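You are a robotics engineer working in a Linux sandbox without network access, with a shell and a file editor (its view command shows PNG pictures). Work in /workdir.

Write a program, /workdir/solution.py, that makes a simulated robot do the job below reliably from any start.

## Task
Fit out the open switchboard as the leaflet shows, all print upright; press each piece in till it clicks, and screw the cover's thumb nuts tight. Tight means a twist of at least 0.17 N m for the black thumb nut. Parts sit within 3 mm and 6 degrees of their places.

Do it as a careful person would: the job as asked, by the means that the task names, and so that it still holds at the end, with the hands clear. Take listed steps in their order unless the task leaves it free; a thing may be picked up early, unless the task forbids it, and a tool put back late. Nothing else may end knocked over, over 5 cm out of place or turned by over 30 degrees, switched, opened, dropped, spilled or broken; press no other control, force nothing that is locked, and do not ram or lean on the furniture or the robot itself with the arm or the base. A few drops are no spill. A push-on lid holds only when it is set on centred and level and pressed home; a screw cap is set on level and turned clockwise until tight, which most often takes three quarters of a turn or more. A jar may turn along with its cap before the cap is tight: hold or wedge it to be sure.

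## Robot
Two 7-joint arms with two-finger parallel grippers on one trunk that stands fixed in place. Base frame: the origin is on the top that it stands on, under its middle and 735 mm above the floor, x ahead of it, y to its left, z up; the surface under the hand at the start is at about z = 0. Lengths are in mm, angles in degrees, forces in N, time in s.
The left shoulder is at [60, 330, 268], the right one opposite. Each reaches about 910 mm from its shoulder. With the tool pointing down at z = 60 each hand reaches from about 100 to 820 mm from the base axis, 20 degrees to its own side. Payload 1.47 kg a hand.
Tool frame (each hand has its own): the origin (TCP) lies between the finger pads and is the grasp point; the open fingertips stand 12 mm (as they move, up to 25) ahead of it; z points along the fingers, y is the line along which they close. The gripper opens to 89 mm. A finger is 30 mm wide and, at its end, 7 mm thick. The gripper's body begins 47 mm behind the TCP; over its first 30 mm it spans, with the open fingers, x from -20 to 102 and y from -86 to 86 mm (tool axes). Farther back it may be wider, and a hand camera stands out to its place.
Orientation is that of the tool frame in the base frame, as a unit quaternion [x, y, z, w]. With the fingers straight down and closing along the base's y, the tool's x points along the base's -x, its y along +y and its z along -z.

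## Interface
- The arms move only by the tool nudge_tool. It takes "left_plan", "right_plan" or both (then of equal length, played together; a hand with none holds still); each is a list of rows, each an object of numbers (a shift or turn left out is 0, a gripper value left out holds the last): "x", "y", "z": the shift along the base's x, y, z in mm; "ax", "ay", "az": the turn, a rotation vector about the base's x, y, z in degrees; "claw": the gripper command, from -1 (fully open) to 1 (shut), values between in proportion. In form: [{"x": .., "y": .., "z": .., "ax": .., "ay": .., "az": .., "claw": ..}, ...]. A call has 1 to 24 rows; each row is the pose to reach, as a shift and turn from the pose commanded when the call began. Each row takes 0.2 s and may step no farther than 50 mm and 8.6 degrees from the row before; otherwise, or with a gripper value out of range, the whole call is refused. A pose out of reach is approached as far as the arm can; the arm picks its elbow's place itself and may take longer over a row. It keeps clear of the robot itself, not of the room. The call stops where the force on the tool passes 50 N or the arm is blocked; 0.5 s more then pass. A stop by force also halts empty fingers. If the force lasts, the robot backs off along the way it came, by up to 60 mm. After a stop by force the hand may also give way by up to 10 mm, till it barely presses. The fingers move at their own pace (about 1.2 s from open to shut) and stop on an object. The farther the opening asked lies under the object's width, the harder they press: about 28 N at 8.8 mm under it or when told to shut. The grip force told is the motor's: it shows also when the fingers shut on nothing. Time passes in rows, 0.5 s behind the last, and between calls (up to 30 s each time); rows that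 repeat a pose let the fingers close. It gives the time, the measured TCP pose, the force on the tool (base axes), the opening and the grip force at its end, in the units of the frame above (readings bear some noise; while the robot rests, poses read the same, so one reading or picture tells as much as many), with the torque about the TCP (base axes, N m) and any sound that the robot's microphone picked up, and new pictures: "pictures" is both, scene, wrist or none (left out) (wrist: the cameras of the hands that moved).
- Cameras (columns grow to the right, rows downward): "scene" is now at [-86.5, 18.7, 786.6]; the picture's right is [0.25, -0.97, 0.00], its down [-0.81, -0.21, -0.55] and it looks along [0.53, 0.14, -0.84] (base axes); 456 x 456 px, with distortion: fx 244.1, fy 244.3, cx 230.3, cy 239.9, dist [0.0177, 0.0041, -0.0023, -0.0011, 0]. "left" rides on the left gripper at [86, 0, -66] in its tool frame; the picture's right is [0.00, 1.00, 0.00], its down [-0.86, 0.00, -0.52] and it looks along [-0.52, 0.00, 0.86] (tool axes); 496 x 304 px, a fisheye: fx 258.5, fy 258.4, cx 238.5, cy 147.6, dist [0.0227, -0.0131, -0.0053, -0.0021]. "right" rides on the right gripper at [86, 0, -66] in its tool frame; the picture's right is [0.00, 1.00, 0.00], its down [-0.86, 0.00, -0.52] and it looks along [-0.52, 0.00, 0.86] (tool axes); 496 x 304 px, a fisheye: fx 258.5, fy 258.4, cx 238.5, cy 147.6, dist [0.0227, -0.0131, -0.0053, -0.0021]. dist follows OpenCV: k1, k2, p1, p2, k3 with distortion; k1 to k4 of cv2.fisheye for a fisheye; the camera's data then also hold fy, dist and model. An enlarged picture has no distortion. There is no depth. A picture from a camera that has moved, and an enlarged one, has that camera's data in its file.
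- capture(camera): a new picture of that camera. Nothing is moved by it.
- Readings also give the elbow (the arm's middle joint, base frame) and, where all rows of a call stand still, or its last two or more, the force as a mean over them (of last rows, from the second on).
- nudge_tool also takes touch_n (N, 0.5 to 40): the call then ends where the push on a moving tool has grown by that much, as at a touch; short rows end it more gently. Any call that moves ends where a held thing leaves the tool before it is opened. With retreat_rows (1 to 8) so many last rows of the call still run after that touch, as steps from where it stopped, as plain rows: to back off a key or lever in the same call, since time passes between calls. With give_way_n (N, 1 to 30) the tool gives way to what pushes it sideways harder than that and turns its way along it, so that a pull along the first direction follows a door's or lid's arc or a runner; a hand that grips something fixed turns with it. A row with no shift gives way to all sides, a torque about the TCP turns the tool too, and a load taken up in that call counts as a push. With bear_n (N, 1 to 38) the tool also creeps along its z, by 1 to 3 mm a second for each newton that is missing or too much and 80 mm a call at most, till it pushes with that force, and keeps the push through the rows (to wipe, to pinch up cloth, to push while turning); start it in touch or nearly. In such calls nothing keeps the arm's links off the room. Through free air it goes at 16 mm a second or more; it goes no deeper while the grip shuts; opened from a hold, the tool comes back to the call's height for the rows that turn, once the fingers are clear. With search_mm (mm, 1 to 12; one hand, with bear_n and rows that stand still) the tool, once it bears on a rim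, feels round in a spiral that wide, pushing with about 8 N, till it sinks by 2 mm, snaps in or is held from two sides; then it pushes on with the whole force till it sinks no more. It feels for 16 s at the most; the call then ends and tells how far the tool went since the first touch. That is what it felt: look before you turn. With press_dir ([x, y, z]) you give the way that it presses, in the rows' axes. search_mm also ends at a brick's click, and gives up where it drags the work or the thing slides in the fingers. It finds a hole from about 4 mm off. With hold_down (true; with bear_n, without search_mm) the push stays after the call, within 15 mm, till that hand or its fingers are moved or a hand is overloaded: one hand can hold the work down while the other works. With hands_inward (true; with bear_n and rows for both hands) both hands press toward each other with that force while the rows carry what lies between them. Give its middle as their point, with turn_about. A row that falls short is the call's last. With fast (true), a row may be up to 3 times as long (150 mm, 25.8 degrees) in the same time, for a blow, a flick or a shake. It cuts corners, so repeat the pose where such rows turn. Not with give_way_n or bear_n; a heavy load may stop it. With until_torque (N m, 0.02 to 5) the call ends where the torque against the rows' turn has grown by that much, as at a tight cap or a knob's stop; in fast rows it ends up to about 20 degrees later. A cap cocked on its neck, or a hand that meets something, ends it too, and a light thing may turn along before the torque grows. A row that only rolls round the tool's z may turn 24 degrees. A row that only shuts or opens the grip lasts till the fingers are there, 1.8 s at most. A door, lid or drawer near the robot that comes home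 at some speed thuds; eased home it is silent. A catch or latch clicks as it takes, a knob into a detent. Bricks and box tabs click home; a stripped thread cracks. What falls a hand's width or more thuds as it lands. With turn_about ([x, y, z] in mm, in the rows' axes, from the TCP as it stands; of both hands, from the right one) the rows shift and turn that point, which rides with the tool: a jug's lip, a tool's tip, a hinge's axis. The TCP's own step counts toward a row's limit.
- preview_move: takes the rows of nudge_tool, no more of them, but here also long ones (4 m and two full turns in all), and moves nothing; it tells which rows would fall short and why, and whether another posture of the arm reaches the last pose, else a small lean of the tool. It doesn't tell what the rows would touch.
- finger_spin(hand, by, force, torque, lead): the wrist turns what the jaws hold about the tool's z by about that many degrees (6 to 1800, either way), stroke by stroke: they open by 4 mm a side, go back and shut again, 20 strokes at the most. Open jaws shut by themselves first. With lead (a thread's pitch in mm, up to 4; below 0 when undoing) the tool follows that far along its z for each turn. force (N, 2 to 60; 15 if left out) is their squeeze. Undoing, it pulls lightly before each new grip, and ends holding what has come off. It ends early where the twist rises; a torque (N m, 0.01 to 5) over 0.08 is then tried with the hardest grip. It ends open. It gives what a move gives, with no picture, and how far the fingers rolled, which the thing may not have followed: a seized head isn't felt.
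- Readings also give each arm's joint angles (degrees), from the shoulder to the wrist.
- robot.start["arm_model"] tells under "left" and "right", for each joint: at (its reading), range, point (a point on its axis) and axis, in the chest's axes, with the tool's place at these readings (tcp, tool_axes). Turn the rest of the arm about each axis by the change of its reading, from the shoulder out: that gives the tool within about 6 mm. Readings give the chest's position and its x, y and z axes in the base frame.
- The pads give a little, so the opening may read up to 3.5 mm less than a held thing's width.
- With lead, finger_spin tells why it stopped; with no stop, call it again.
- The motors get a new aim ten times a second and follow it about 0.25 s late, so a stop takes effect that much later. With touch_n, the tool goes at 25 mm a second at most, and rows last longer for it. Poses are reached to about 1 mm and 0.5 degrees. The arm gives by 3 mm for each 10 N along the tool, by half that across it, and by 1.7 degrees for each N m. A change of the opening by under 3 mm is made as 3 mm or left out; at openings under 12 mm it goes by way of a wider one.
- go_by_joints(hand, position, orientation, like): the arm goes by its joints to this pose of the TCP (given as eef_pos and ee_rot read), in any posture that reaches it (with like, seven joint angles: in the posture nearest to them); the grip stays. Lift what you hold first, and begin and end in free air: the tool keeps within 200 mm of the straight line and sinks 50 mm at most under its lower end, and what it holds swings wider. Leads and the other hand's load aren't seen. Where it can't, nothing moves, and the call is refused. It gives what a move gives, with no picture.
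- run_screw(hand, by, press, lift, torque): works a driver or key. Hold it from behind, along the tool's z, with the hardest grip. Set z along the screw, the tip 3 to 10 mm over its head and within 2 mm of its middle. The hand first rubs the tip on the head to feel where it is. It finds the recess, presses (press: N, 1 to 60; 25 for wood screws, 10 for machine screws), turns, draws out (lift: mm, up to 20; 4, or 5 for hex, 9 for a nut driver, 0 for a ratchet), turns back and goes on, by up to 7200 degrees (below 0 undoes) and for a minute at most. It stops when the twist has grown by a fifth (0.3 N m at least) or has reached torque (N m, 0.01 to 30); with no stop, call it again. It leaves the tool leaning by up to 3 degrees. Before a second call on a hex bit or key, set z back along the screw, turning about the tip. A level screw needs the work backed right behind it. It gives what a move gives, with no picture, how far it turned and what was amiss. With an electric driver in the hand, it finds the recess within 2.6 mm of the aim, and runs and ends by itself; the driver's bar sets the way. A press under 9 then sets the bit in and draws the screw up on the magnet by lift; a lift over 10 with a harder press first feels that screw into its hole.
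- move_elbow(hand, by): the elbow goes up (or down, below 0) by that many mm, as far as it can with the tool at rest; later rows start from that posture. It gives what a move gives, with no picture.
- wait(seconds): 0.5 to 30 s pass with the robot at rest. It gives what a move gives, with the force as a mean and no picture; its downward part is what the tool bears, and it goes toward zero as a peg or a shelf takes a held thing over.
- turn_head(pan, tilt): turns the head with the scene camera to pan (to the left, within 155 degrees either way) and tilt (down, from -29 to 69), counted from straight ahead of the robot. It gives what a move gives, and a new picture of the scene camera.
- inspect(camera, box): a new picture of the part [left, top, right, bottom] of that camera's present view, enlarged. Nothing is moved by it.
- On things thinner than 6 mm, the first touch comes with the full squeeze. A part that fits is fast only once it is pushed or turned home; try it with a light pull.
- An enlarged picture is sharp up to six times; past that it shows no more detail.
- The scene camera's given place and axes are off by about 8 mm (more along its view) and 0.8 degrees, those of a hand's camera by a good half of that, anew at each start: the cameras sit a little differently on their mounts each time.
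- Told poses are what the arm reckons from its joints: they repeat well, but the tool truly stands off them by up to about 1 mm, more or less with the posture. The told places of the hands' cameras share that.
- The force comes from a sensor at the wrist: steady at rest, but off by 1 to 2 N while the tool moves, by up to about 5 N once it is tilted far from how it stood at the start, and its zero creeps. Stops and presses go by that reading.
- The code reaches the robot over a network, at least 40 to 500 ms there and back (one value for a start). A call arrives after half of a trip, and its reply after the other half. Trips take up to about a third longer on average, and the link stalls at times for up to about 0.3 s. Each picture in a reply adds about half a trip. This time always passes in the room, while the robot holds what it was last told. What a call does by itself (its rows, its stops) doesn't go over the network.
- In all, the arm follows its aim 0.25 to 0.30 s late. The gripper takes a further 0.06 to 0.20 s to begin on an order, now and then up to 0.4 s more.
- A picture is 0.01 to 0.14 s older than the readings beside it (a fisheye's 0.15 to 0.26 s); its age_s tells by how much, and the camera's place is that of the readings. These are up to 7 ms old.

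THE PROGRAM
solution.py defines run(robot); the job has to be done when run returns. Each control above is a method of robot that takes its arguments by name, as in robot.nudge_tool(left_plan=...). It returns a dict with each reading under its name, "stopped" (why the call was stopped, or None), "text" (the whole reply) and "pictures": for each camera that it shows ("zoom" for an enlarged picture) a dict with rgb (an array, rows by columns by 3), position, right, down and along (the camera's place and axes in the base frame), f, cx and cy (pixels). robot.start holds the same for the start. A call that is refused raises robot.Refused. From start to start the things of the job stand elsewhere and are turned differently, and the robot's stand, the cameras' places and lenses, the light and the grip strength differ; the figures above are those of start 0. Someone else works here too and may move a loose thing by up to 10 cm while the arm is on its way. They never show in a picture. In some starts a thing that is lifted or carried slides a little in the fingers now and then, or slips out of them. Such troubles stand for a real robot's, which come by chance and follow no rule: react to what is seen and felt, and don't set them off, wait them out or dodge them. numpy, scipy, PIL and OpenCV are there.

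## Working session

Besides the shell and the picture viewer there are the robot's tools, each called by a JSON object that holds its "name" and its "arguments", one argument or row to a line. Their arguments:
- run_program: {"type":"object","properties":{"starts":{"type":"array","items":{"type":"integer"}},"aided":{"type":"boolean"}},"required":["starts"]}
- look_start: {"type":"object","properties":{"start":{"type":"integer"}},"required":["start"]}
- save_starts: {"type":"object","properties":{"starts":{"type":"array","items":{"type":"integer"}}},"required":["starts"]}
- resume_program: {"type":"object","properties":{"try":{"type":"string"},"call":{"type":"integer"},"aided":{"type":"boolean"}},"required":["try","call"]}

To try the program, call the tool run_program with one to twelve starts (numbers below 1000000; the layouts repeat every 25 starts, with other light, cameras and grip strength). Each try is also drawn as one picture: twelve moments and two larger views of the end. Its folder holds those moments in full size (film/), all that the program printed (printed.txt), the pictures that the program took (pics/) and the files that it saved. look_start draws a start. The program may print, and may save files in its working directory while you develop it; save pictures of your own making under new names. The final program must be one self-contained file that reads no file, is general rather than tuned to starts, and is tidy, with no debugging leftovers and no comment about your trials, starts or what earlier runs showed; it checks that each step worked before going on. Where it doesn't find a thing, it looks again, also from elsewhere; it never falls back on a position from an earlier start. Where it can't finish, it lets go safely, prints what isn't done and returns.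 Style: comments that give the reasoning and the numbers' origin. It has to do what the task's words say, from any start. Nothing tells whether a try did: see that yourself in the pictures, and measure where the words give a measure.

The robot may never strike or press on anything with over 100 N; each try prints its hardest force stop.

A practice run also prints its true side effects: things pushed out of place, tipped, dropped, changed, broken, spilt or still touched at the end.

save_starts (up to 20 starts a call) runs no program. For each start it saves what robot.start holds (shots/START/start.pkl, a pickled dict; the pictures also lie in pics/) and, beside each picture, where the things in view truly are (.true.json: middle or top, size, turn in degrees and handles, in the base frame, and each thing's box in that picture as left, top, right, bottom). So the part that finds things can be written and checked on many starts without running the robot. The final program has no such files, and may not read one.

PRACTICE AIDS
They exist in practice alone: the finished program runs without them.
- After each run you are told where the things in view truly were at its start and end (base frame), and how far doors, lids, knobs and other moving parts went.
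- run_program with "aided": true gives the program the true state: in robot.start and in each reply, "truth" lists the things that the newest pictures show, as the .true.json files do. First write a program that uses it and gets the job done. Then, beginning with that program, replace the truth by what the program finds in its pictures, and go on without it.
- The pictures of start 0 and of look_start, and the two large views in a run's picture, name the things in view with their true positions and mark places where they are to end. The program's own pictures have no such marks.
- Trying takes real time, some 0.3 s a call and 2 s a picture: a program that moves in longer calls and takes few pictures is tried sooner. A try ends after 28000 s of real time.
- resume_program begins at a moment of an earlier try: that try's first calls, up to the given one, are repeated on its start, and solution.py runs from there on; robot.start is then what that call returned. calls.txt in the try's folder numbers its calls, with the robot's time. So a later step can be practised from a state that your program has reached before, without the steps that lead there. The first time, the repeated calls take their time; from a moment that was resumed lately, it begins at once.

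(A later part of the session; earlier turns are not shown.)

```bash
cd /workdir; ls; wc -l src/*.py; cat build.sh
```

```text
base.py
boxfit.pkl
build.sh
cal.pkl
dbg.py
e1.py
e2.py
ed.py
fitbox.py
fitbox2.py
fitcover.py
fitparts.py
fitparts2.py
geo.py
gm.py
kin.py
lab.pkl
lab.py
lay.py
lay2.py
mont.py
mos.py
partfit.pkl
pics
pk.py
pv.py
runs
sh.sh
shots
sol.py
solution.py
src
start0
survey.py
t10.py
t11.py
t12.py
t13.py
t14.py
t15.py
t16.py
t17.py
t18.py
t19.py
t2.py
t20.py
t21.py
t22.py
t23.py
t3.py
t4.py
t5.py
t6.py
t6b.py
t7.py
t8.py
t9.py
tab.py
tri.py
tv.py
v
x1.py
x2.py
x3.py
x4.py
   53 src/1_frames.py
  188 src/2_shapes.py
  343 src/3_vision.py
  194 src/4_finding.py
  273 src/5_arms.py
  119 src/6_holds.py
  181 src/7_bench.py
  143 src/8_planner.py
  291 src/9_job.py
 1785 total
#!/bin/bash
cd /workdir; python3 - <<'P'
import glob
open('sol.py','w').write('\n\n'.join(open(f).read() for f in sorted(glob.glob('src/[0-9]*.py'))))
P
if [ "$1" = go ]; then cp sol.py solution.py; elif [ -n "$1" ]; then cat sol.py dbg.py "$@" > solution.py; fi
```

```bash
cd /workdir; cat src/1_frames.py src/2_shapes.py
```

```text
"""Fits out the switchboard as its leaflet shows.

Both hand cameras are calibrated on the switchboard itself, then every piece is found by
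fitting its measured shape to the pictures.  The left hand fits all pieces from above.  A piece
that lies on its side is picked by the right hand and handed over; one that is out of reach or
hemmed in is first moved to a free spot.  Lengths are in mm, angles in degrees, forces in N.
"""
import collections
import functools
import itertools

import cv2
import numpy as np
from numpy.linalg import inv, norm
from scipy.optimize import least_squares
from scipy.spatial.distance import cdist
from scipy.spatial.transform import Rotation

# ---------------------------------------------------------------------------------------------
# Frames: a pose is a 4 x 4 matrix.
# ---------------------------------------------------------------------------------------------
AXES = X, Y, Z = np.eye(3)


def frame(at=(0, 0, 0), turn=(0, 0, 0)):
    """The pose with this origin and this rotation vector."""
    pose = np.eye(4)
    pose[:3, :3] = Rotation.from_rotvec(turn, degrees=True).as_matrix()
    pose[:3, 3] = at
    return pose


def from_axes(at, x, y, z):
    return np.vstack([np.column_stack([x, y, z, at]), [0, 0, 0, 1]]).astype(float)


def put(pose, points):
    """Points of the pose's own frame, in the outer frame."""
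    return np.asarray(points) @ pose[:3, :3].T + pose[:3, 3]


def turned(pose, about, turn):
    """The pose turned about a point; point and rotation vector are in the outer frame."""
    return frame(about, turn) @ frame(-np.asarray(about)) @ pose


def turn_between(a, b):
    """The rotation vector, in the outer frame, that takes pose a to pose b."""
    return Rotation.from_matrix(b[:3, :3] @ a[:3, :3].T).as_rotvec(degrees=True)


def unit(v):
    return v / (norm(v, axis=-1, keepdims=True) + 1e-9)
# ---------------------------------------------------------------------------------------------
# Shapes.  All sizes are measured from enlarged pictures, to about 0.2 mm.
# ---------------------------------------------------------------------------------------------
COLOURS = WOOD, WHITE, DARK, ORANGE, RED, YELLOW, GREEN, BLUE, KHAKI, RUST, METAL = range(11)


class Solid:
    """A shape made of blocks (colour, x0, x1, y0, y1, z0, z1), with an eighth entry for the
    axis of a round one.  A later block paints over an earlier one, which makes labels."""

    def __init__(self, blocks, step=3.0):
        spans = np.array([block[1:7] for block in blocks], float).reshape(-1, 3, 2)
        self.mid, self.half = spans.mean(2), np.ptp(spans, axis=2) / 2
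        self.paint = np.array([block[0] for block in blocks])
        self.radial = np.array([1 - AXES[b[7]] if len(b) > 7 else 0 * X for b in blocks])
        self.low, self.high = spans.min((0, 2)), spans.max((0, 2))
        self.centre, self.radius = (self.low + self.high) / 2, norm(self.high - self.low) / 2
        self.blocks, self.step = blocks, step

    def block_at(self, points):
        """The index of the last block that holds each point, or -1."""
        q = (points[:, None] - self.mid) / self.half
        inside = (abs(q) < 1).all(2) & (norm(q * self.radial, axis=2) < 1)
        return np.where(inside, np.arange(len(self.mid)), -1).max(1)

    def _grid(self, block, fixed):
        """Points on a block with the given axes held at +-1, and the normals of those faces."""
        counts = np.ceil(2 * self.half[block] / self.step).astype(int)
        ticks = [[fixed[a]] if a in fixed else (np.arange(n) + .5) / n * 2 - 1
                 for a, n in enumerate(counts)]
        q = np.array(list(itertools.product(*ticks)), float)
        radial = self.radial[block]
        outward = unit(q * radial)
        q = q * (1 - radial) + outward * abs(q * radial).max(1, keepdims=True)
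        normals = [outward if radial[a] else np.tile(AXES[a] * side, (len(q), 1))
                   for a, side in fixed.items()]
        return self.mid[block] + q * self.half[block], normals

    def faces(self):
        """Points on the outer faces: position, normal, colour and the area each stands for."""
        found = []
        for block, axis, side in itertools.product(range(len(self.mid)), range(3), (-1, 1)):
            p, (n,) = self._grid(block, {axis: side})
            area = 4 * self.half[block].prod() / self.half[block, axis] / len(p)
            bare = (self.block_at(p + .02 * n) < 0) & (self.block_at(p - .02 * n) == block)
            found.append(np.c_[p, n, np.tile([self.paint[block], area], (len(p), 1))][bare])
        found = np.vstack(found)
        return found[:, :3], found[:, 3:6], found[:, 6].astype(int), found[:, 7]

    def edges(self):
        """Points on creases and colour borders: position and the two faces' normals."""
        found = []
        for block, a in itertools.product(range(len(self.mid)), range(3)):
            b = (a + 1) % 3
            if self.half[block, (a + 2) % 3] < .7 or self.radial[block, [a, b]].all():
                continue
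            for sa, sb in itertools.product((-1, 1), repeat=2):
                p, (n, m) = self._grid(block, {a: sa, b: sb})
                around = np.array([self.block_at(p + .02 * (i * n + j * m))
                                   for i, j in ((-1, -1), (-1, 1), (1, -1), (1, 1))])
                around = np.sort(np.where(around < 0, -1, self.paint[around]), 0)
                filled = (around >= 0).sum(0)
                shows = (filled % 2 == 1) | (filled == 2) & (around[2] != around[3])
                # Only a ridge is seen from where one of its own faces is; the ray test
                # decides for the others.
                found.append(np.c_[p, n, m, filled == 1][shows])
        found = np.vstack(found)
        return found[:, :3], found[:, 3:6], found[:, 6:9], found[:, 9] > 0

    def skin(self):
        return np.vstack([self.faces[0], self.edges[0]])

    def hides(self, points, eye):
        """Whether the solid lies between each point and the eye (both in its own frame)."""
        ray = (eye - points).astype(np.float32)
        start = (points + .4 * unit(ray)).astype(np.float32)
        half = self.half * (1 - .3 * self.radial)  # the square inside a round block
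        enter, leave = 0., 1 - 30 / norm(ray, axis=1)[:, None]  # not the camera's own housing
        for a in range(3):
            pace = 1 / (ray[:, a, None] + 1e-6)
            middle = (self.mid[:, a].astype(np.float32) - start[:, a, None]) * pace
            spread = half[:, a].astype(np.float32) * abs(pace)
            enter, leave = np.maximum(enter, middle - spread), np.minimum(leave, middle + spread)
        return (enter < leave).any(1)

    def distance(self, points):
        """How far each point (in its own frame) is from the blocks; below 0 inside."""
        out = abs(points[:, None] - self.mid) - self.half
        return (norm(np.maximum(out, 0), axis=2) + np.minimum(out.max(2), 0)).min(1)


def rod(colour, x, y, radius, z0, z1):
    return colour, x - radius, x + radius, y - radius, y + radius, z0, z1, 2


def module_body(half):
    """A rail module up to its shoulders.  The frames of all pieces have x along the rail, y
    towards the box's back wall and z up from their underside."""
    poles = (0,) if half < 10 else (-9, 9)
    return ([(WHITE, -half, half, -40, 40, 6, 44)]
            + [(WHITE, -half, half, 18 * s, 40 * s, 0, 6) for s in (-1, 1)]
            + [rod(METAL, x, y, 4, 43.7, 44) for x in poles for y in (-31, 31)])


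def switch(half, colour):
    return Solid(module_body(half) + [
        (WHITE, -half, half, -22.4, 22.4, 44, 66),
        (colour, .7 - half, half - .7, 16.6, 21.7, 65.7, 66),
        (colour, 2.4 - half, half - 2.4, -16.7, -7.3, 66, 74.5)])


def surge_base():
    walls = [(WHITE, x0, x1, -20, 20, 22, 42) for x0, x1 in ((-17.8, -16), (-1.5, 1.5), (16, 17.8))]
    ends = [(WHITE, -17.8, 17.8, y0 * s, y1 * s, 22, top)
            for s in (-1, 1) for y0, y1, top in ((20, 40, 44), (20, 22.5, 56))]
    return Solid([(WHITE, -17.8, 17.8, -40, 40, 6, 22)] + walls + ends + module_body(17.8)[1:]
                 + [(ORANGE, -11.8, 11.8, 39.7 * s, 40 * s, 26.1, 36) for s in (-1, 1)])


def terminal_bar(colour):
    return Solid([(colour, -32, 32, -5.5, 5.5, 0, 16.2), (METAL, -29.8, 29.8, -3.2, 3.2, 16.2, 21.1)])


STUDS = (-146.3, 45.6), (146.3, 45.6)
BOX_TOP, RAIL_TOP = 52.1, 11.5
SHAPES = {
    "blue bar": terminal_bar(BLUE),
    "green bar": terminal_bar(GREEN),
    "entry plate": Solid([(DARK, -40, 40, -2, 2, 0, 34.3)]
                         + [(DARK, x - 8, x + 8, -5, 5, 9.2, 25.2, 1) for x in (-21, 0, 21)], step=2),
    "main switch": switch(17.8, RED),
    "leakage switch": switch(17.8, DARK),
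    "surge base": surge_base(),
    "cartridge": Solid([(ORANGE, -6.9, 6.9, -19.4, 19.4, 0, 49.8),
                        (GREEN, -4, 4, -5, 5, 49.5, 49.8)]),
    "green breaker": switch(8.8, GREEN),
    "blue breaker": switch(8.8, BLUE),
    "yellow breaker": switch(8.8, YELLOW),
    "cover": Solid([(WHITE, -162, 162, 23.5 * s, 93 * s, 0, 3) for s in (-1, 1)]
                   + [(WHITE, 128.5 * s, 162 * s, -23.5, 23.5, 0, 3) for s in (-1, 1)]
                   + [(WHITE, 45 * s, 95 * s, 56 * s, 64 * s, 3, 22) for s in (-1, 1)]
                   + [rod(METAL, x, y, 3.75, 2.7, 3) for x, y in STUDS]
                   + [rod(YELLOW, 110, -72, 7, 2.7, 3)], step=5),
    "nut": Solid([rod(DARK, 0, 0, 12.5, 5, 17), rod(METAL, 0, 0, 6, 0, 5), rod(METAL, 0, 0, 3.2, 16.7, 17)], step=2),
    "blank": Solid([(WHITE, -8.5, 8.5, -22.4, 22.4, 0, 23), (WHITE, -8.5, 8.5, -26.3, 26.3, 8, 10)],
                   step=2),
}
BOX = Solid(
    [(WHITE, -162, 162, -93, 93, 0, 4), (WHITE, -162, 162, -93, -89, 4, BOX_TOP),
     (WHITE, -41, 41, 89, 93, 4, 17.5), (KHAKI, -127, 127, -17.5, 17.5, 4, RAIL_TOP)]
    + [block for s, colour in ((-1, BLUE), (1, GREEN)) for block in (
        (WHITE, 158 * s, 162 * s, -89, 89, 4, BOX_TOP),              # end wall
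        (WHITE, 41 * s, 162 * s, 89, 93, 4, BOX_TOP),                # back wall beside the slot
        (WHITE, 35 * s, 46 * s, 93.6, 96.8, 17.5, BOX_TOP),          # the slot's guides
        (WHITE, 35 * s, 46 * s, 85.4, 88.5, 17.5, BOX_TOP),
        (WHITE, 127 * s, 133 * s, -20, 20, 4, 26.5),                 # the rail's end stop
        (WHITE, 49.6 * s, 120.5 * s, 55.7, 73.1, 4, 25.2),           # the bar's holder and its rim
        (colour, 49.6 * s, 120.5 * s, 55.7, 58, 25.2, 31.3),
        (colour, 49.6 * s, 120.5 * s, 70.8, 73.1, 25.2, 31.3),
        (colour, 49.6 * s, 52 * s, 58, 70.8, 25.2, 31.3),
        (colour, 118.1 * s, 120.5 * s, 58, 70.8, 25.2, 31.3),
        rod(WHITE, 146.3 * s, 45.6, 6.5, 4, BOX_TOP),                # post and stud
        rod(METAL, 146.3 * s, 45.6, 3, BOX_TOP, 65.5),
        (METAL, 162 * s, 184 * s, -11, 11, 0, 3))],                  # the tab it is screwed down by
    step=5)


def fingertip(opening):
    """How far the fingertips stand ahead of the TCP: they swing on an arc as they close."""
    return 25 - .0029 * (opening - 22) ** 2


@functools.lru_cache(None)
def gripper(opening, sweep=0):
    """The hand in its tool frame, drawn out backwards by the way it comes along z."""
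    inner, tip = opening / 2, fingertip(opening)
    blocks = [(-22, 28, -54, 54, -150, -47), (-53, 0, -18, 18, -118, -79),  # body, its rear box
              (28, 109, -14, 14, -98, -63), (-45, 45, -45, 45, -250, -150)]  # camera, wrist
    for s in (-1, 1):
        blocks += [(-15, 15, s * inner, s * (inner + 7), tip - 39, tip),             # pad
                   (-8, 8, s * (inner + 7), s * (inner + 13), tip - 43, tip - 7),    # its backing
                   (-12, 12, s * inner, s * (inner + 18), tip - 50, tip - 36),       # knuckle
                   (-12, 12, s * max(inner - 10, 0), s * (inner + 35), -70, tip - 47),  # links
                   (-12, 12, 0, s * max(55, inner + 45), -90, tip - 58)]
    return Solid([(DARK, *b[:4], b[4] - sweep, b[5]) for b in blocks], step=6)
```

```bash
cd /workdir; cat src/3_vision.py
```

```text
# ---------------------------------------------------------------------------------------------
# Pictures: colours, edges, and fitting a shape to them.
# ---------------------------------------------------------------------------------------------
# Each colour from glare through full light to deep shade, as measured on the pieces: (log
# brightness, log red/green, log blue/green) against the picture's white.
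SHADES = {
    WOOD: [(-.21, .1, -.11), (-.33, .15, -.19), (-.53, .2, -.26), (-.98, .22, -.3), (-1.4, .23, -.3)],
    WHITE: [(.11, -.01, .01), (.01, 0, 0), (-.23, .02, -.03), (-.4, .06, -.08), (-.63, .09, -.11)],
    DARK: [(-.45, .01, -.01), (-.8, .03, -.03), (-1.26, .07, -.07), (-1.9, .06, -.05)],
    ORANGE: [(-.11, .26, -.09), (-.26, .39, -.2), (-.37, .47, -.31), (-.83, .55, -.51), (-1.2, .68, -.87)],
    RED: [(-.13, .27, -.01), (-.35, .43, -.05), (-.51, .65, -.1), (-.94, .74, -.22), (-1.2, .82, -.25)],
    YELLOW: [(-.06, .08, -.16), (-.15, .14, -.28), (-.25, .18, -.4), (-.36, .2, -.53), (-.75, .26, -.82)],
    GREEN: [(-.18, -.12, -.09), (-.46, -.26, -.23), (-.61, -.4, -.32), (-.73, -.48, -.38), (-1.3, -.42, -.43)],
    BLUE: [(-.24, -.04, .07), (-.4, -.15, .19), (-.5, -.25, .27), (-.83, -.35, .33), (-1.4, -.22, .2)],
    KHAKI: [(.01, .01, -.07), (-.14, .03, -.11), (-.28, .04, -.16), (-.57, .07, -.25)],
    RUST: [(-.75, .16, -.05), (-1, .22, -.08), (-1.3, .28, -.13)],  # the scrap tray
}
LOOK_LOW, LOOK_STEP, LOOK_COUNT = np.array([[-2.2, -.8, -1.2], [.08, .015, .015], [32, 128, 128]], np.float32)


@functools.cache
def colour_table():
    """How well each colour suits (0 to 255) a grid of looks."""
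    looks = np.indices(LOOK_COUNT.astype(int), np.float32).reshape(3, -1).T * LOOK_STEP + LOOK_LOW
    table = np.zeros((len(looks), len(COLOURS)), np.float32)
    for colour, knots in SHADES.items():
        shades = np.vstack([np.linspace(a, b, 4) for a, b in zip(knots, knots[1:])]).astype(np.float32)
        for shade in shades:
            # The hue scatters more in the shade, where grain tells, and in strong colours.
            scatter = .018 + .025 * max(-shade[0], 0) + .06 * norm(shade[1:])
            off = (((looks - shade) / np.float32([.15, scatter, scatter])) ** 2).sum(1)
            table[:, colour] = np.maximum(table[:, colour], (1 + off / 8) ** -5.5 / scatter)  # Student's t
    table /= table.max(1, keepdims=True)  # so a look that two colours share counts for both
    table[:, METAL] = .5  # it mirrors whatever is near, so it speaks neither for nor against
    return (table * 255).astype(np.uint8).reshape(*LOOK_COUNT.astype(int), -1)


class Camera:
    """A hand camera: how it truly sits against its told place, and its colour cast."""

    def __init__(self):
        self.error, self.calibrated, self.white = np.eye(4), False, None

    def balance(self, views):
        """The white pieces are the bluest things on the wooden top."""
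        pixels = np.vstack([view.rgb[::4, ::4].reshape(-1, 3) for view in views]).astype(float)
        low, high = np.percentile(pixels[:, 2], (90, 98))
        self.white = pixels[(pixels[:, 2] >= low) & (pixels[:, 2] <= high)].mean(0)


class View:
    """An enlarged picture (these have no distortion) and the hands that may stand in it."""

    def __init__(self, picture, camera, hands):
        self.rgb, self.camera, self.hands = picture["rgb"], camera, hands
        u, _, vt = np.linalg.svd(np.column_stack([picture[k] for k in ("right", "down", "along")]))
        self.told = from_axes(picture["position"], *(u @ vt).T)
        self.f, self.centre = picture["f"], np.array([picture["cx"], picture["cy"]])
        self.size = np.array(self.rgb.shape[1::-1])

    @property
    def pose(self):
        return self.told @ self.camera.error

    def project(self, points):
        """Pixels of base-frame points, and the millimetres that a pixel spans there."""
        q = put(inv(self.pose), points)
        scale = np.maximum(q[:, 2], 1) / self.f
        return q[:, :2] / scale[:, None] + self.centre, scale

    def rays(self, pixels):
        return unit(np.c_[(pixels - self.centre) / self.f, np.ones(len(pixels))]) @ self.pose[:3, :3].T

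    def takes_in(self, centre, radius):
        """Whether any of this ball is in the picture."""
        pixels, scale = self.project([centre])
        return (abs(pixels - self.size / 2) < self.size / 2 + radius / scale).all()

    def colours(self):
        smooth = cv2.GaussianBlur(self.rgb.astype(np.float32), (0, 0), 1)
        looks = np.log((smooth / np.float32(self.camera.white) + .03) / 1.03) \
            @ np.float32([[1 / 3, 1, 0], [1 / 3, -1, -1], [1 / 3, 0, 1]])
        cells = np.clip(np.rint((looks - LOOK_LOW) / LOOK_STEP), 0, LOOK_COUNT - 1).astype(int)
        return colour_table()[cells[..., 0], cells[..., 1], cells[..., 2]]

    def slopes(self):
        """Gradients across and down; the root evens out their size in light and shade."""
        smooth = cv2.GaussianBlur(np.sqrt(self.rgb.astype(np.float32) * 255), (0, 0), 1)
        return [cv2.Sobel(smooth, -1, *d, scale=1 / 8) for d in ((1, 0), (0, 1))]

    def lines(self):
        """How clear an edge there is (0 to 255) along each of six level directions."""
        middle = self.pose[:3, 3] + 300 * self.pose[:3, 2]
        ways = [[np.cos(a), np.sin(a), 0] for a in np.arange(6) * np.pi / 6]
        (gx, gy), lines = self.slopes, []
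        for tx, ty in np.float32(unit(self.project(middle + ways)[0] - self.centre)):
            strength = norm(gy * tx - gx * ty, axis=2) - 2 * norm(gx * tx + gy * ty, axis=2)
            lines.append(cv2.dilate(np.uint8(np.clip(strength - 1, 0, 2.5) * 102), np.ones((3, 3))))
        return lines

    def open_sky(self):
        """255 where no hand stands in the picture."""
        rows, columns = np.indices(self.size[::-1] // 8) * 8 + 4
        rays = self.rays(np.c_[columns.ravel(), rows.ravel()])
        free = self.sees(self.pose[:3, 3] + rays * 200, []).reshape(rows.shape)
        free = cv2.erode(free.astype(np.uint8) * 255, np.ones((3, 3)))
        return cv2.resize(free, tuple(self.size), interpolation=cv2.INTER_NEAREST)

    def sees(self, points, things):
        """Which base-frame points are in the picture and behind no hand and none of things."""
        pixels, _ = self.project(points)
        seen = ((pixels > 3) & (pixels < self.size - 4)).all(1)
        eye = self.pose[:3, 3]
        for solid, pose in things + self.hands:
            rays, to = unit(points - eye), put(pose, solid.centre) - eye
            near = seen & (to @ to - (rays @ to) ** 2 < solid.radius ** 2)
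            if near.any():
                back = inv(pose)
                seen[near] = ~solid.hides(put(back, points[near]), put(back, eye))
        return seen


def edge_clues(view, solid, pose, others, reach):
    """For each edge point in sight: how the picture's edge moves with a shift and a turn of the
    solid about its centre, and where within reach (mm) the picture has edges, and how clear."""
    local, n, m, ridge = solid.edges
    eye = view.pose[:3, 3]
    sight = unit(put(inv(pose), eye) - local)
    points, along = put(pose, local), np.cross(n, m)
    # An edge seen nearly end on has no direction in the picture.
    use = (~ridge | (np.maximum((sight * n).sum(1), (sight * m).sum(1)) > 0)) \
        & (abs((sight * along).sum(1)) < .97)
    use[use] = view.sees(points[use], [(solid, pose)] + others)
    if use.sum() < 8:
        return None
    points, along = points[use], along[use] @ pose[:3, :3].T
    across = unit(np.cross(along, points - eye))
    pixels, scale = view.project(points)
    step = view.project(points + across)[0] - pixels
    tangent = unit(view.project(points + along)[0] - pixels)
    offsets = np.linspace(-reach, reach, int(np.clip(2.5 * reach / scale.mean(), 9, 41)))
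    where = (pixels[:, None] + offsets[:, None] * step[:, None]).astype(np.float32)
    gx, gy = (cv2.remap(g, where, None, cv2.INTER_CUBIC) for g in view.slopes)
    tx, ty = tangent.T[:, :, None, None].astype(np.float32)
    strength = norm(gy * tx - gx * ty, axis=2) - norm(gx * tx + gy * ty, axis=2)
    a, b, c = strength[:, :-2], strength[:, 1:-1], strength[:, 2:]
    found = offsets[1:-1] + (offsets[1] - offsets[0]) * (a - c) / np.minimum(a - 2 * b + c, -1e-6) / 2
    clarity = np.where((b > a) & (b >= c), np.clip((b - 1) / 8, 0, 1), 0)  # grain stays under 1
    best = np.argsort(-clarity, 1)[:, :5]
    lever = np.radians(np.cross(points - put(pose, solid.centre), across))
    return (np.c_[across, lever], np.take_along_axis(np.clip(found, -reach, reach), best, 1),
            np.take_along_axis(clarity, best, 1), scale)


def fit(views, solid, pose, others=(), loose=(5, 5, 5, 5, 5, 5), axes=np.eye(4), reaches=(5, 2.5, 1.5)):
    """The pose near the given one at which the solid's edges lie on the pictures' edges, and
    the share of its edges that then do.  loose is how far it is expected to be off, as a shift
    along and a turn about the given axes."""
    centre = put(pose, solid.centre)
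    views = [view for view in views if view.takes_in(centre, solid.radius)]
    # The arm's told pose is off by some 0.1 degrees with its posture, so each of several views
    # may see the solid shifted by that much.  These shifts follow the pose's six unknowns.
    drifts = [.002 * norm(view.pose[:3, 3] - centre) if len(views) > 1 else .01 for view in views]
    prior = np.diag(np.r_[loose, np.repeat(drifts, 3)] ** -2.)
    basis = np.kron(np.eye(2), axes[:3, :3])
    prior[:6, :6] = basis @ prior[:6, :6] @ basis.T
    total, share = np.zeros(len(prior)), 0.
    for reach in reaches:
        clues = []
        for k, view in enumerate(views):
            own = slice(6 + 3 * k, 9 + 3 * k)
            clue = edge_clues(view, solid, frame(total[own]) @ pose, list(others), reach)
            if clue:
                moves = np.zeros((len(clue[0]), len(total)))
                moves[:, :6], moves[:, own] = clue[0], clue[0][:, :3]
                clues.append((moves, *clue[1:]))
        if not clues:
            return pose, 0.
        moves, found, clarity, scale = map(np.concatenate, zip(*clues))
        change = np.zeros(len(total))
        # Every edge in reach pulls, weighted by how near it is, and that nearness is asked for
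        # more and more strictly; so a wrong first match doesn't stick.
        for spread in np.geomspace(reach / 2, reach / 5, 8):
            spread = np.maximum(spread, .7 * scale)[:, None]
            match = clarity * np.exp(-((found - (moves @ change)[:, None]) / spread) ** 2 / 2)
            weight = match / (match.sum(1, keepdims=True) + .1) / spread ** 2
            weight *= .2  # neighbouring points share their errors: five count as one
            change = np.linalg.solve(moves.T @ (moves * weight.sum(1)[:, None]) + prior,
                                     moves.T @ (weight * found).sum(1) - prior @ total)
        total += change
        pose = frame(change[:3]) @ turned(pose, put(pose, solid.centre), change[3:6])
        miss = (found - (moves @ change)[:, None]) / np.maximum(.5, .8 * scale)[:, None]
        share = (np.minimum(3 * clarity, 1) * np.exp(-miss ** 2 / 2)).max(1).mean()
    return pose, share


def colour_votes(views, solid, pose, others=()):
    """For each colour: the area in sight (mm2, summed over the views) that should have it, and
    how much of that does."""
    local, normals, paint, area = solid.faces
    points = put(pose, local)
    due, met = np.zeros((2, len(COLOURS)))
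    for view in views:
        facing = (unit(put(inv(pose), view.pose[:3, 3]) - local) * normals).sum(1)
        use = facing > .1
        use[use] = view.sees(points[use], [(solid, pose)] + list(others))
        column, row = np.rint(view.project(points[use])[0]).astype(int).T
        shown = area[use] * facing[use]
        due += np.bincount(paint[use], shown, len(COLOURS))
        met += np.bincount(paint[use], shown * view.colours[row, column, paint[use]] / 255, len(COLOURS))
    return due, met


class Slices:
    """Level cuts through the room: how far all the views agree that a spot has a colour.  A top
    face shows sharply in the cut at its own height and is blurred in all others."""
    CELL = 2.0

    def __init__(self, views, middle, radius):
        self.views, self.cuts = views, {}
        self.corner = np.array(middle[:2]) - radius
        self.count = int(2 * radius / self.CELL)

    def cells(self, points):
        """Rows and columns of base-frame points; those outside go to the border."""
        cells = np.rint((points[..., :2] - self.corner) / self.CELL).astype(int)
        return tuple(np.moveaxis(np.clip(cells, 0, self.count - 1), -1, 0)[::-1])

    def lay(self, view, image, height):
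        """An image of this view laid on the level plane, and where the view shows that plane."""
        plane = np.array([[self.CELL, 0, self.corner[0]], [0, self.CELL, self.corner[1]],
                          [0, 0, height], [0, 0, 1]])
        lens = np.array([[view.f, 0, view.centre[0]], [0, view.f, view.centre[1]], [0, 0, 1]])
        laid, seen = cv2.split(cv2.warpPerspective(
            cv2.merge([image, view.open_sky]), lens @ inv(view.pose)[:3] @ plane,
            (self.count, self.count), flags=cv2.INTER_LINEAR | cv2.WARP_INVERSE_MAP))
        return laid * (seen == 255), seen == 255

    def cut(self, height, colour):
        key = 3 * round(height / 3), colour
        if key not in self.cuts:
            chance, seen = map(np.array, zip(*(self.lay(view, view.colours[..., colour], key[0])
                                               for view in self.views)))
            mean = chance.sum(0, np.float32) / np.maximum(seen.sum(0, np.uint8), 1)
            least = np.where(seen, chance, 255).min(0)
            self.cuts[key] = np.where(seen.any(0), (mean + least) / 510, np.float32(.49))
        return self.cuts[key]

    def line_cuts(self, height):
        key = 3 * round(height / 3), "lines"
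        if key not in self.cuts:
            self.cuts[key] = np.zeros((6, self.count, self.count), np.float32)
            for k, cut in enumerate(self.cuts[key]):
                clear, seen = map(np.array, zip(*(self.lay(view, view.lines[k], key[0]) for view in self.views)))
                cut += clear.sum(0, np.float32) / np.maximum(seen.sum(0, np.uint8), 1) / 255
        return self.cuts[key]

    def bare(self):
        """Where some view sees the wooden top."""
        wood = np.max([self.lay(view, view.colours[..., WOOD], 0)[0] for view in self.views], 0)
        _, labels, stats, _ = cv2.connectedComponentsWithStats(np.uint8(wood > 200), connectivity=4)
        return (wood > 200) & (stats[labels, cv2.CC_STAT_AREA] > 400)  # not specks, such as rust

    def grown(self, cells, radius):
        """The cells within this distance of the given ones."""
        return cv2.distanceTransform(np.uint8(~cells), cv2.DIST_L2, 5) * self.CELL <= radius

    def tops(self, things):
        """The height of the known things over each cell."""
        tops = np.zeros((self.count, self.count), np.float32)
        for solid, pose in things:
            points = put(pose, solid.skin)
            np.maximum.at(tops, self.cells(points), points[:, 2])
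        return cv2.morphologyEx(tops, cv2.MORPH_CLOSE, np.ones((3, 3)))

    def search(self, solid, rest, within):
        """Scores and poses, made from rest by a turn about z and a level shift, where the solid's
        top faces have their colours and edges, and a rim around them has other colours."""
        pattern = top_pattern(solid, rest)
        anchor, _, colour, _ = pattern[0]
        yaws = np.radians(np.arange(0, 360, min(6, 250 / solid.radius)))
        cells = np.flatnonzero((self.cut(anchor[2], colour) > (.5 if colour == WHITE else .1)) & within)
        cell, yaw = (a.ravel().astype(np.int32) for a in np.meshgrid(cells, np.arange(len(yaws))))
        score = np.zeros(len(cell), np.float32)
        for k, (spot, sign, colour, way) in enumerate(pattern):
            shift = complex(*(spot - anchor)[:2]) * np.exp(1j * yaws) / self.CELL
            shift = np.rint(shift.imag) * self.count + np.rint(shift.real)
            if colour is None:
                cut = self.line_cuts(spot[2])
                shift += np.rint((way + yaws) * 6 / np.pi) % 6 * self.count ** 2
            else:
                cut = self.cut(spot[2], colour)
            score += sign * cut.take(cell + shift.astype(np.int32)[yaw], mode="clip")
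            if k % 18 == 17:  # drop the hopeless early; a perfect match scores 2 for each 3 spots
                keep = score > .2 * (k - 8)
                cell, yaw, score = cell[keep], yaw[keep], score[keep]
        score *= 1.5 / len(pattern)
        facing = np.exp(1j * yaws[yaw])
        origin = complex(*self.corner) + self.CELL * (cell % self.count + 1j * (cell // self.count)) \
            - facing * complex(*anchor[:2])
        middle = origin + facing * complex(*put(rest, solid.centre)[:2])
        poses, hits = [], np.zeros(len(score))
        while score.max(initial=0) > 0:
            k = score.argmax()
            poses.append((score[k], frame([origin[k].real, origin[k].imag, 0], Z * np.degrees(yaws[yaw[k]])) @ rest))
            near = abs(middle - middle[k]) < max(solid.radius / 2, 15)
            hits += near
            score[near & (abs(facing - facing[k]) < .7) | (hits > 1)] = 0  # two turns for one place
        return poses


def top_pattern(solid, rest, count=48):
    """What shows of a resting solid from above, as (spot, sign, colour, direction), by turns: a
    spot just under a top face, one just outside of it, and one on an edge."""
    local, normals, paint, area = solid.faces
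    back = inv(rest)
    eye = put(back, [0, 0, 1e5])
    up = (normals @ rest[2, :3] > .8) & ~solid.hides(local, eye) & (paint != METAL)
    spots, paint, area = put(rest, local[up]), paint[up], area[up]
    rim = np.vstack([spots + (2.5 + solid.step / 2) * way for way in (X, Y, -X, -Y)])
    outside = (solid.distance(put(back, rim - Z)) > 2) & ~solid.hides(put(back, rim), eye)
    rim, rim_paint = rim[outside], np.tile(paint, 4)[outside]
    # A thin top is easily missed, while a spot a little deeper is covered from all sides.
    blocks = solid.block_at(local[up] - .02 * normals[up])
    spots[:, 2] -= np.minimum(solid.half[blocks] @ abs(rest[2, :3]), 3)
    local, n, m, _ = solid.edges
    along = np.cross(n, m) @ rest[:3, :3].T
    level = (abs(along[:, 2]) < .1) & (np.maximum(n @ rest[2, :3], m @ rest[2, :3]) > .8) & ~solid.hides(local, eye)
    edges, ways = put(rest, local[level]), np.arctan2(along[level, 1], along[level, 0])
    # A small patch of colour says more than its area.
    shares = np.bincount(paint, area, len(COLOURS)) ** .4
    dice = np.random.default_rng(0)
    inner, outer = (dice.choice(len(p), count, p=p / p.sum()) for p in (
        shares[c] / np.bincount(c)[c] for c in (paint, rim_paint)))
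    # The first spot anchors the search: it is the one nearest to the middle.
    inner = np.roll(inner, -int(norm((spots[inner] - put(rest, solid.centre))[:, :2], axis=1).argmin()))
    return [entry for i, o, e in zip(inner, outer, dice.choice(len(edges), count)) for entry in (
        (spots[i], 1, paint[i], None), (rim[o], -1, rim_paint[o], None), (edges[e], 1, None, ways[e]))]
```

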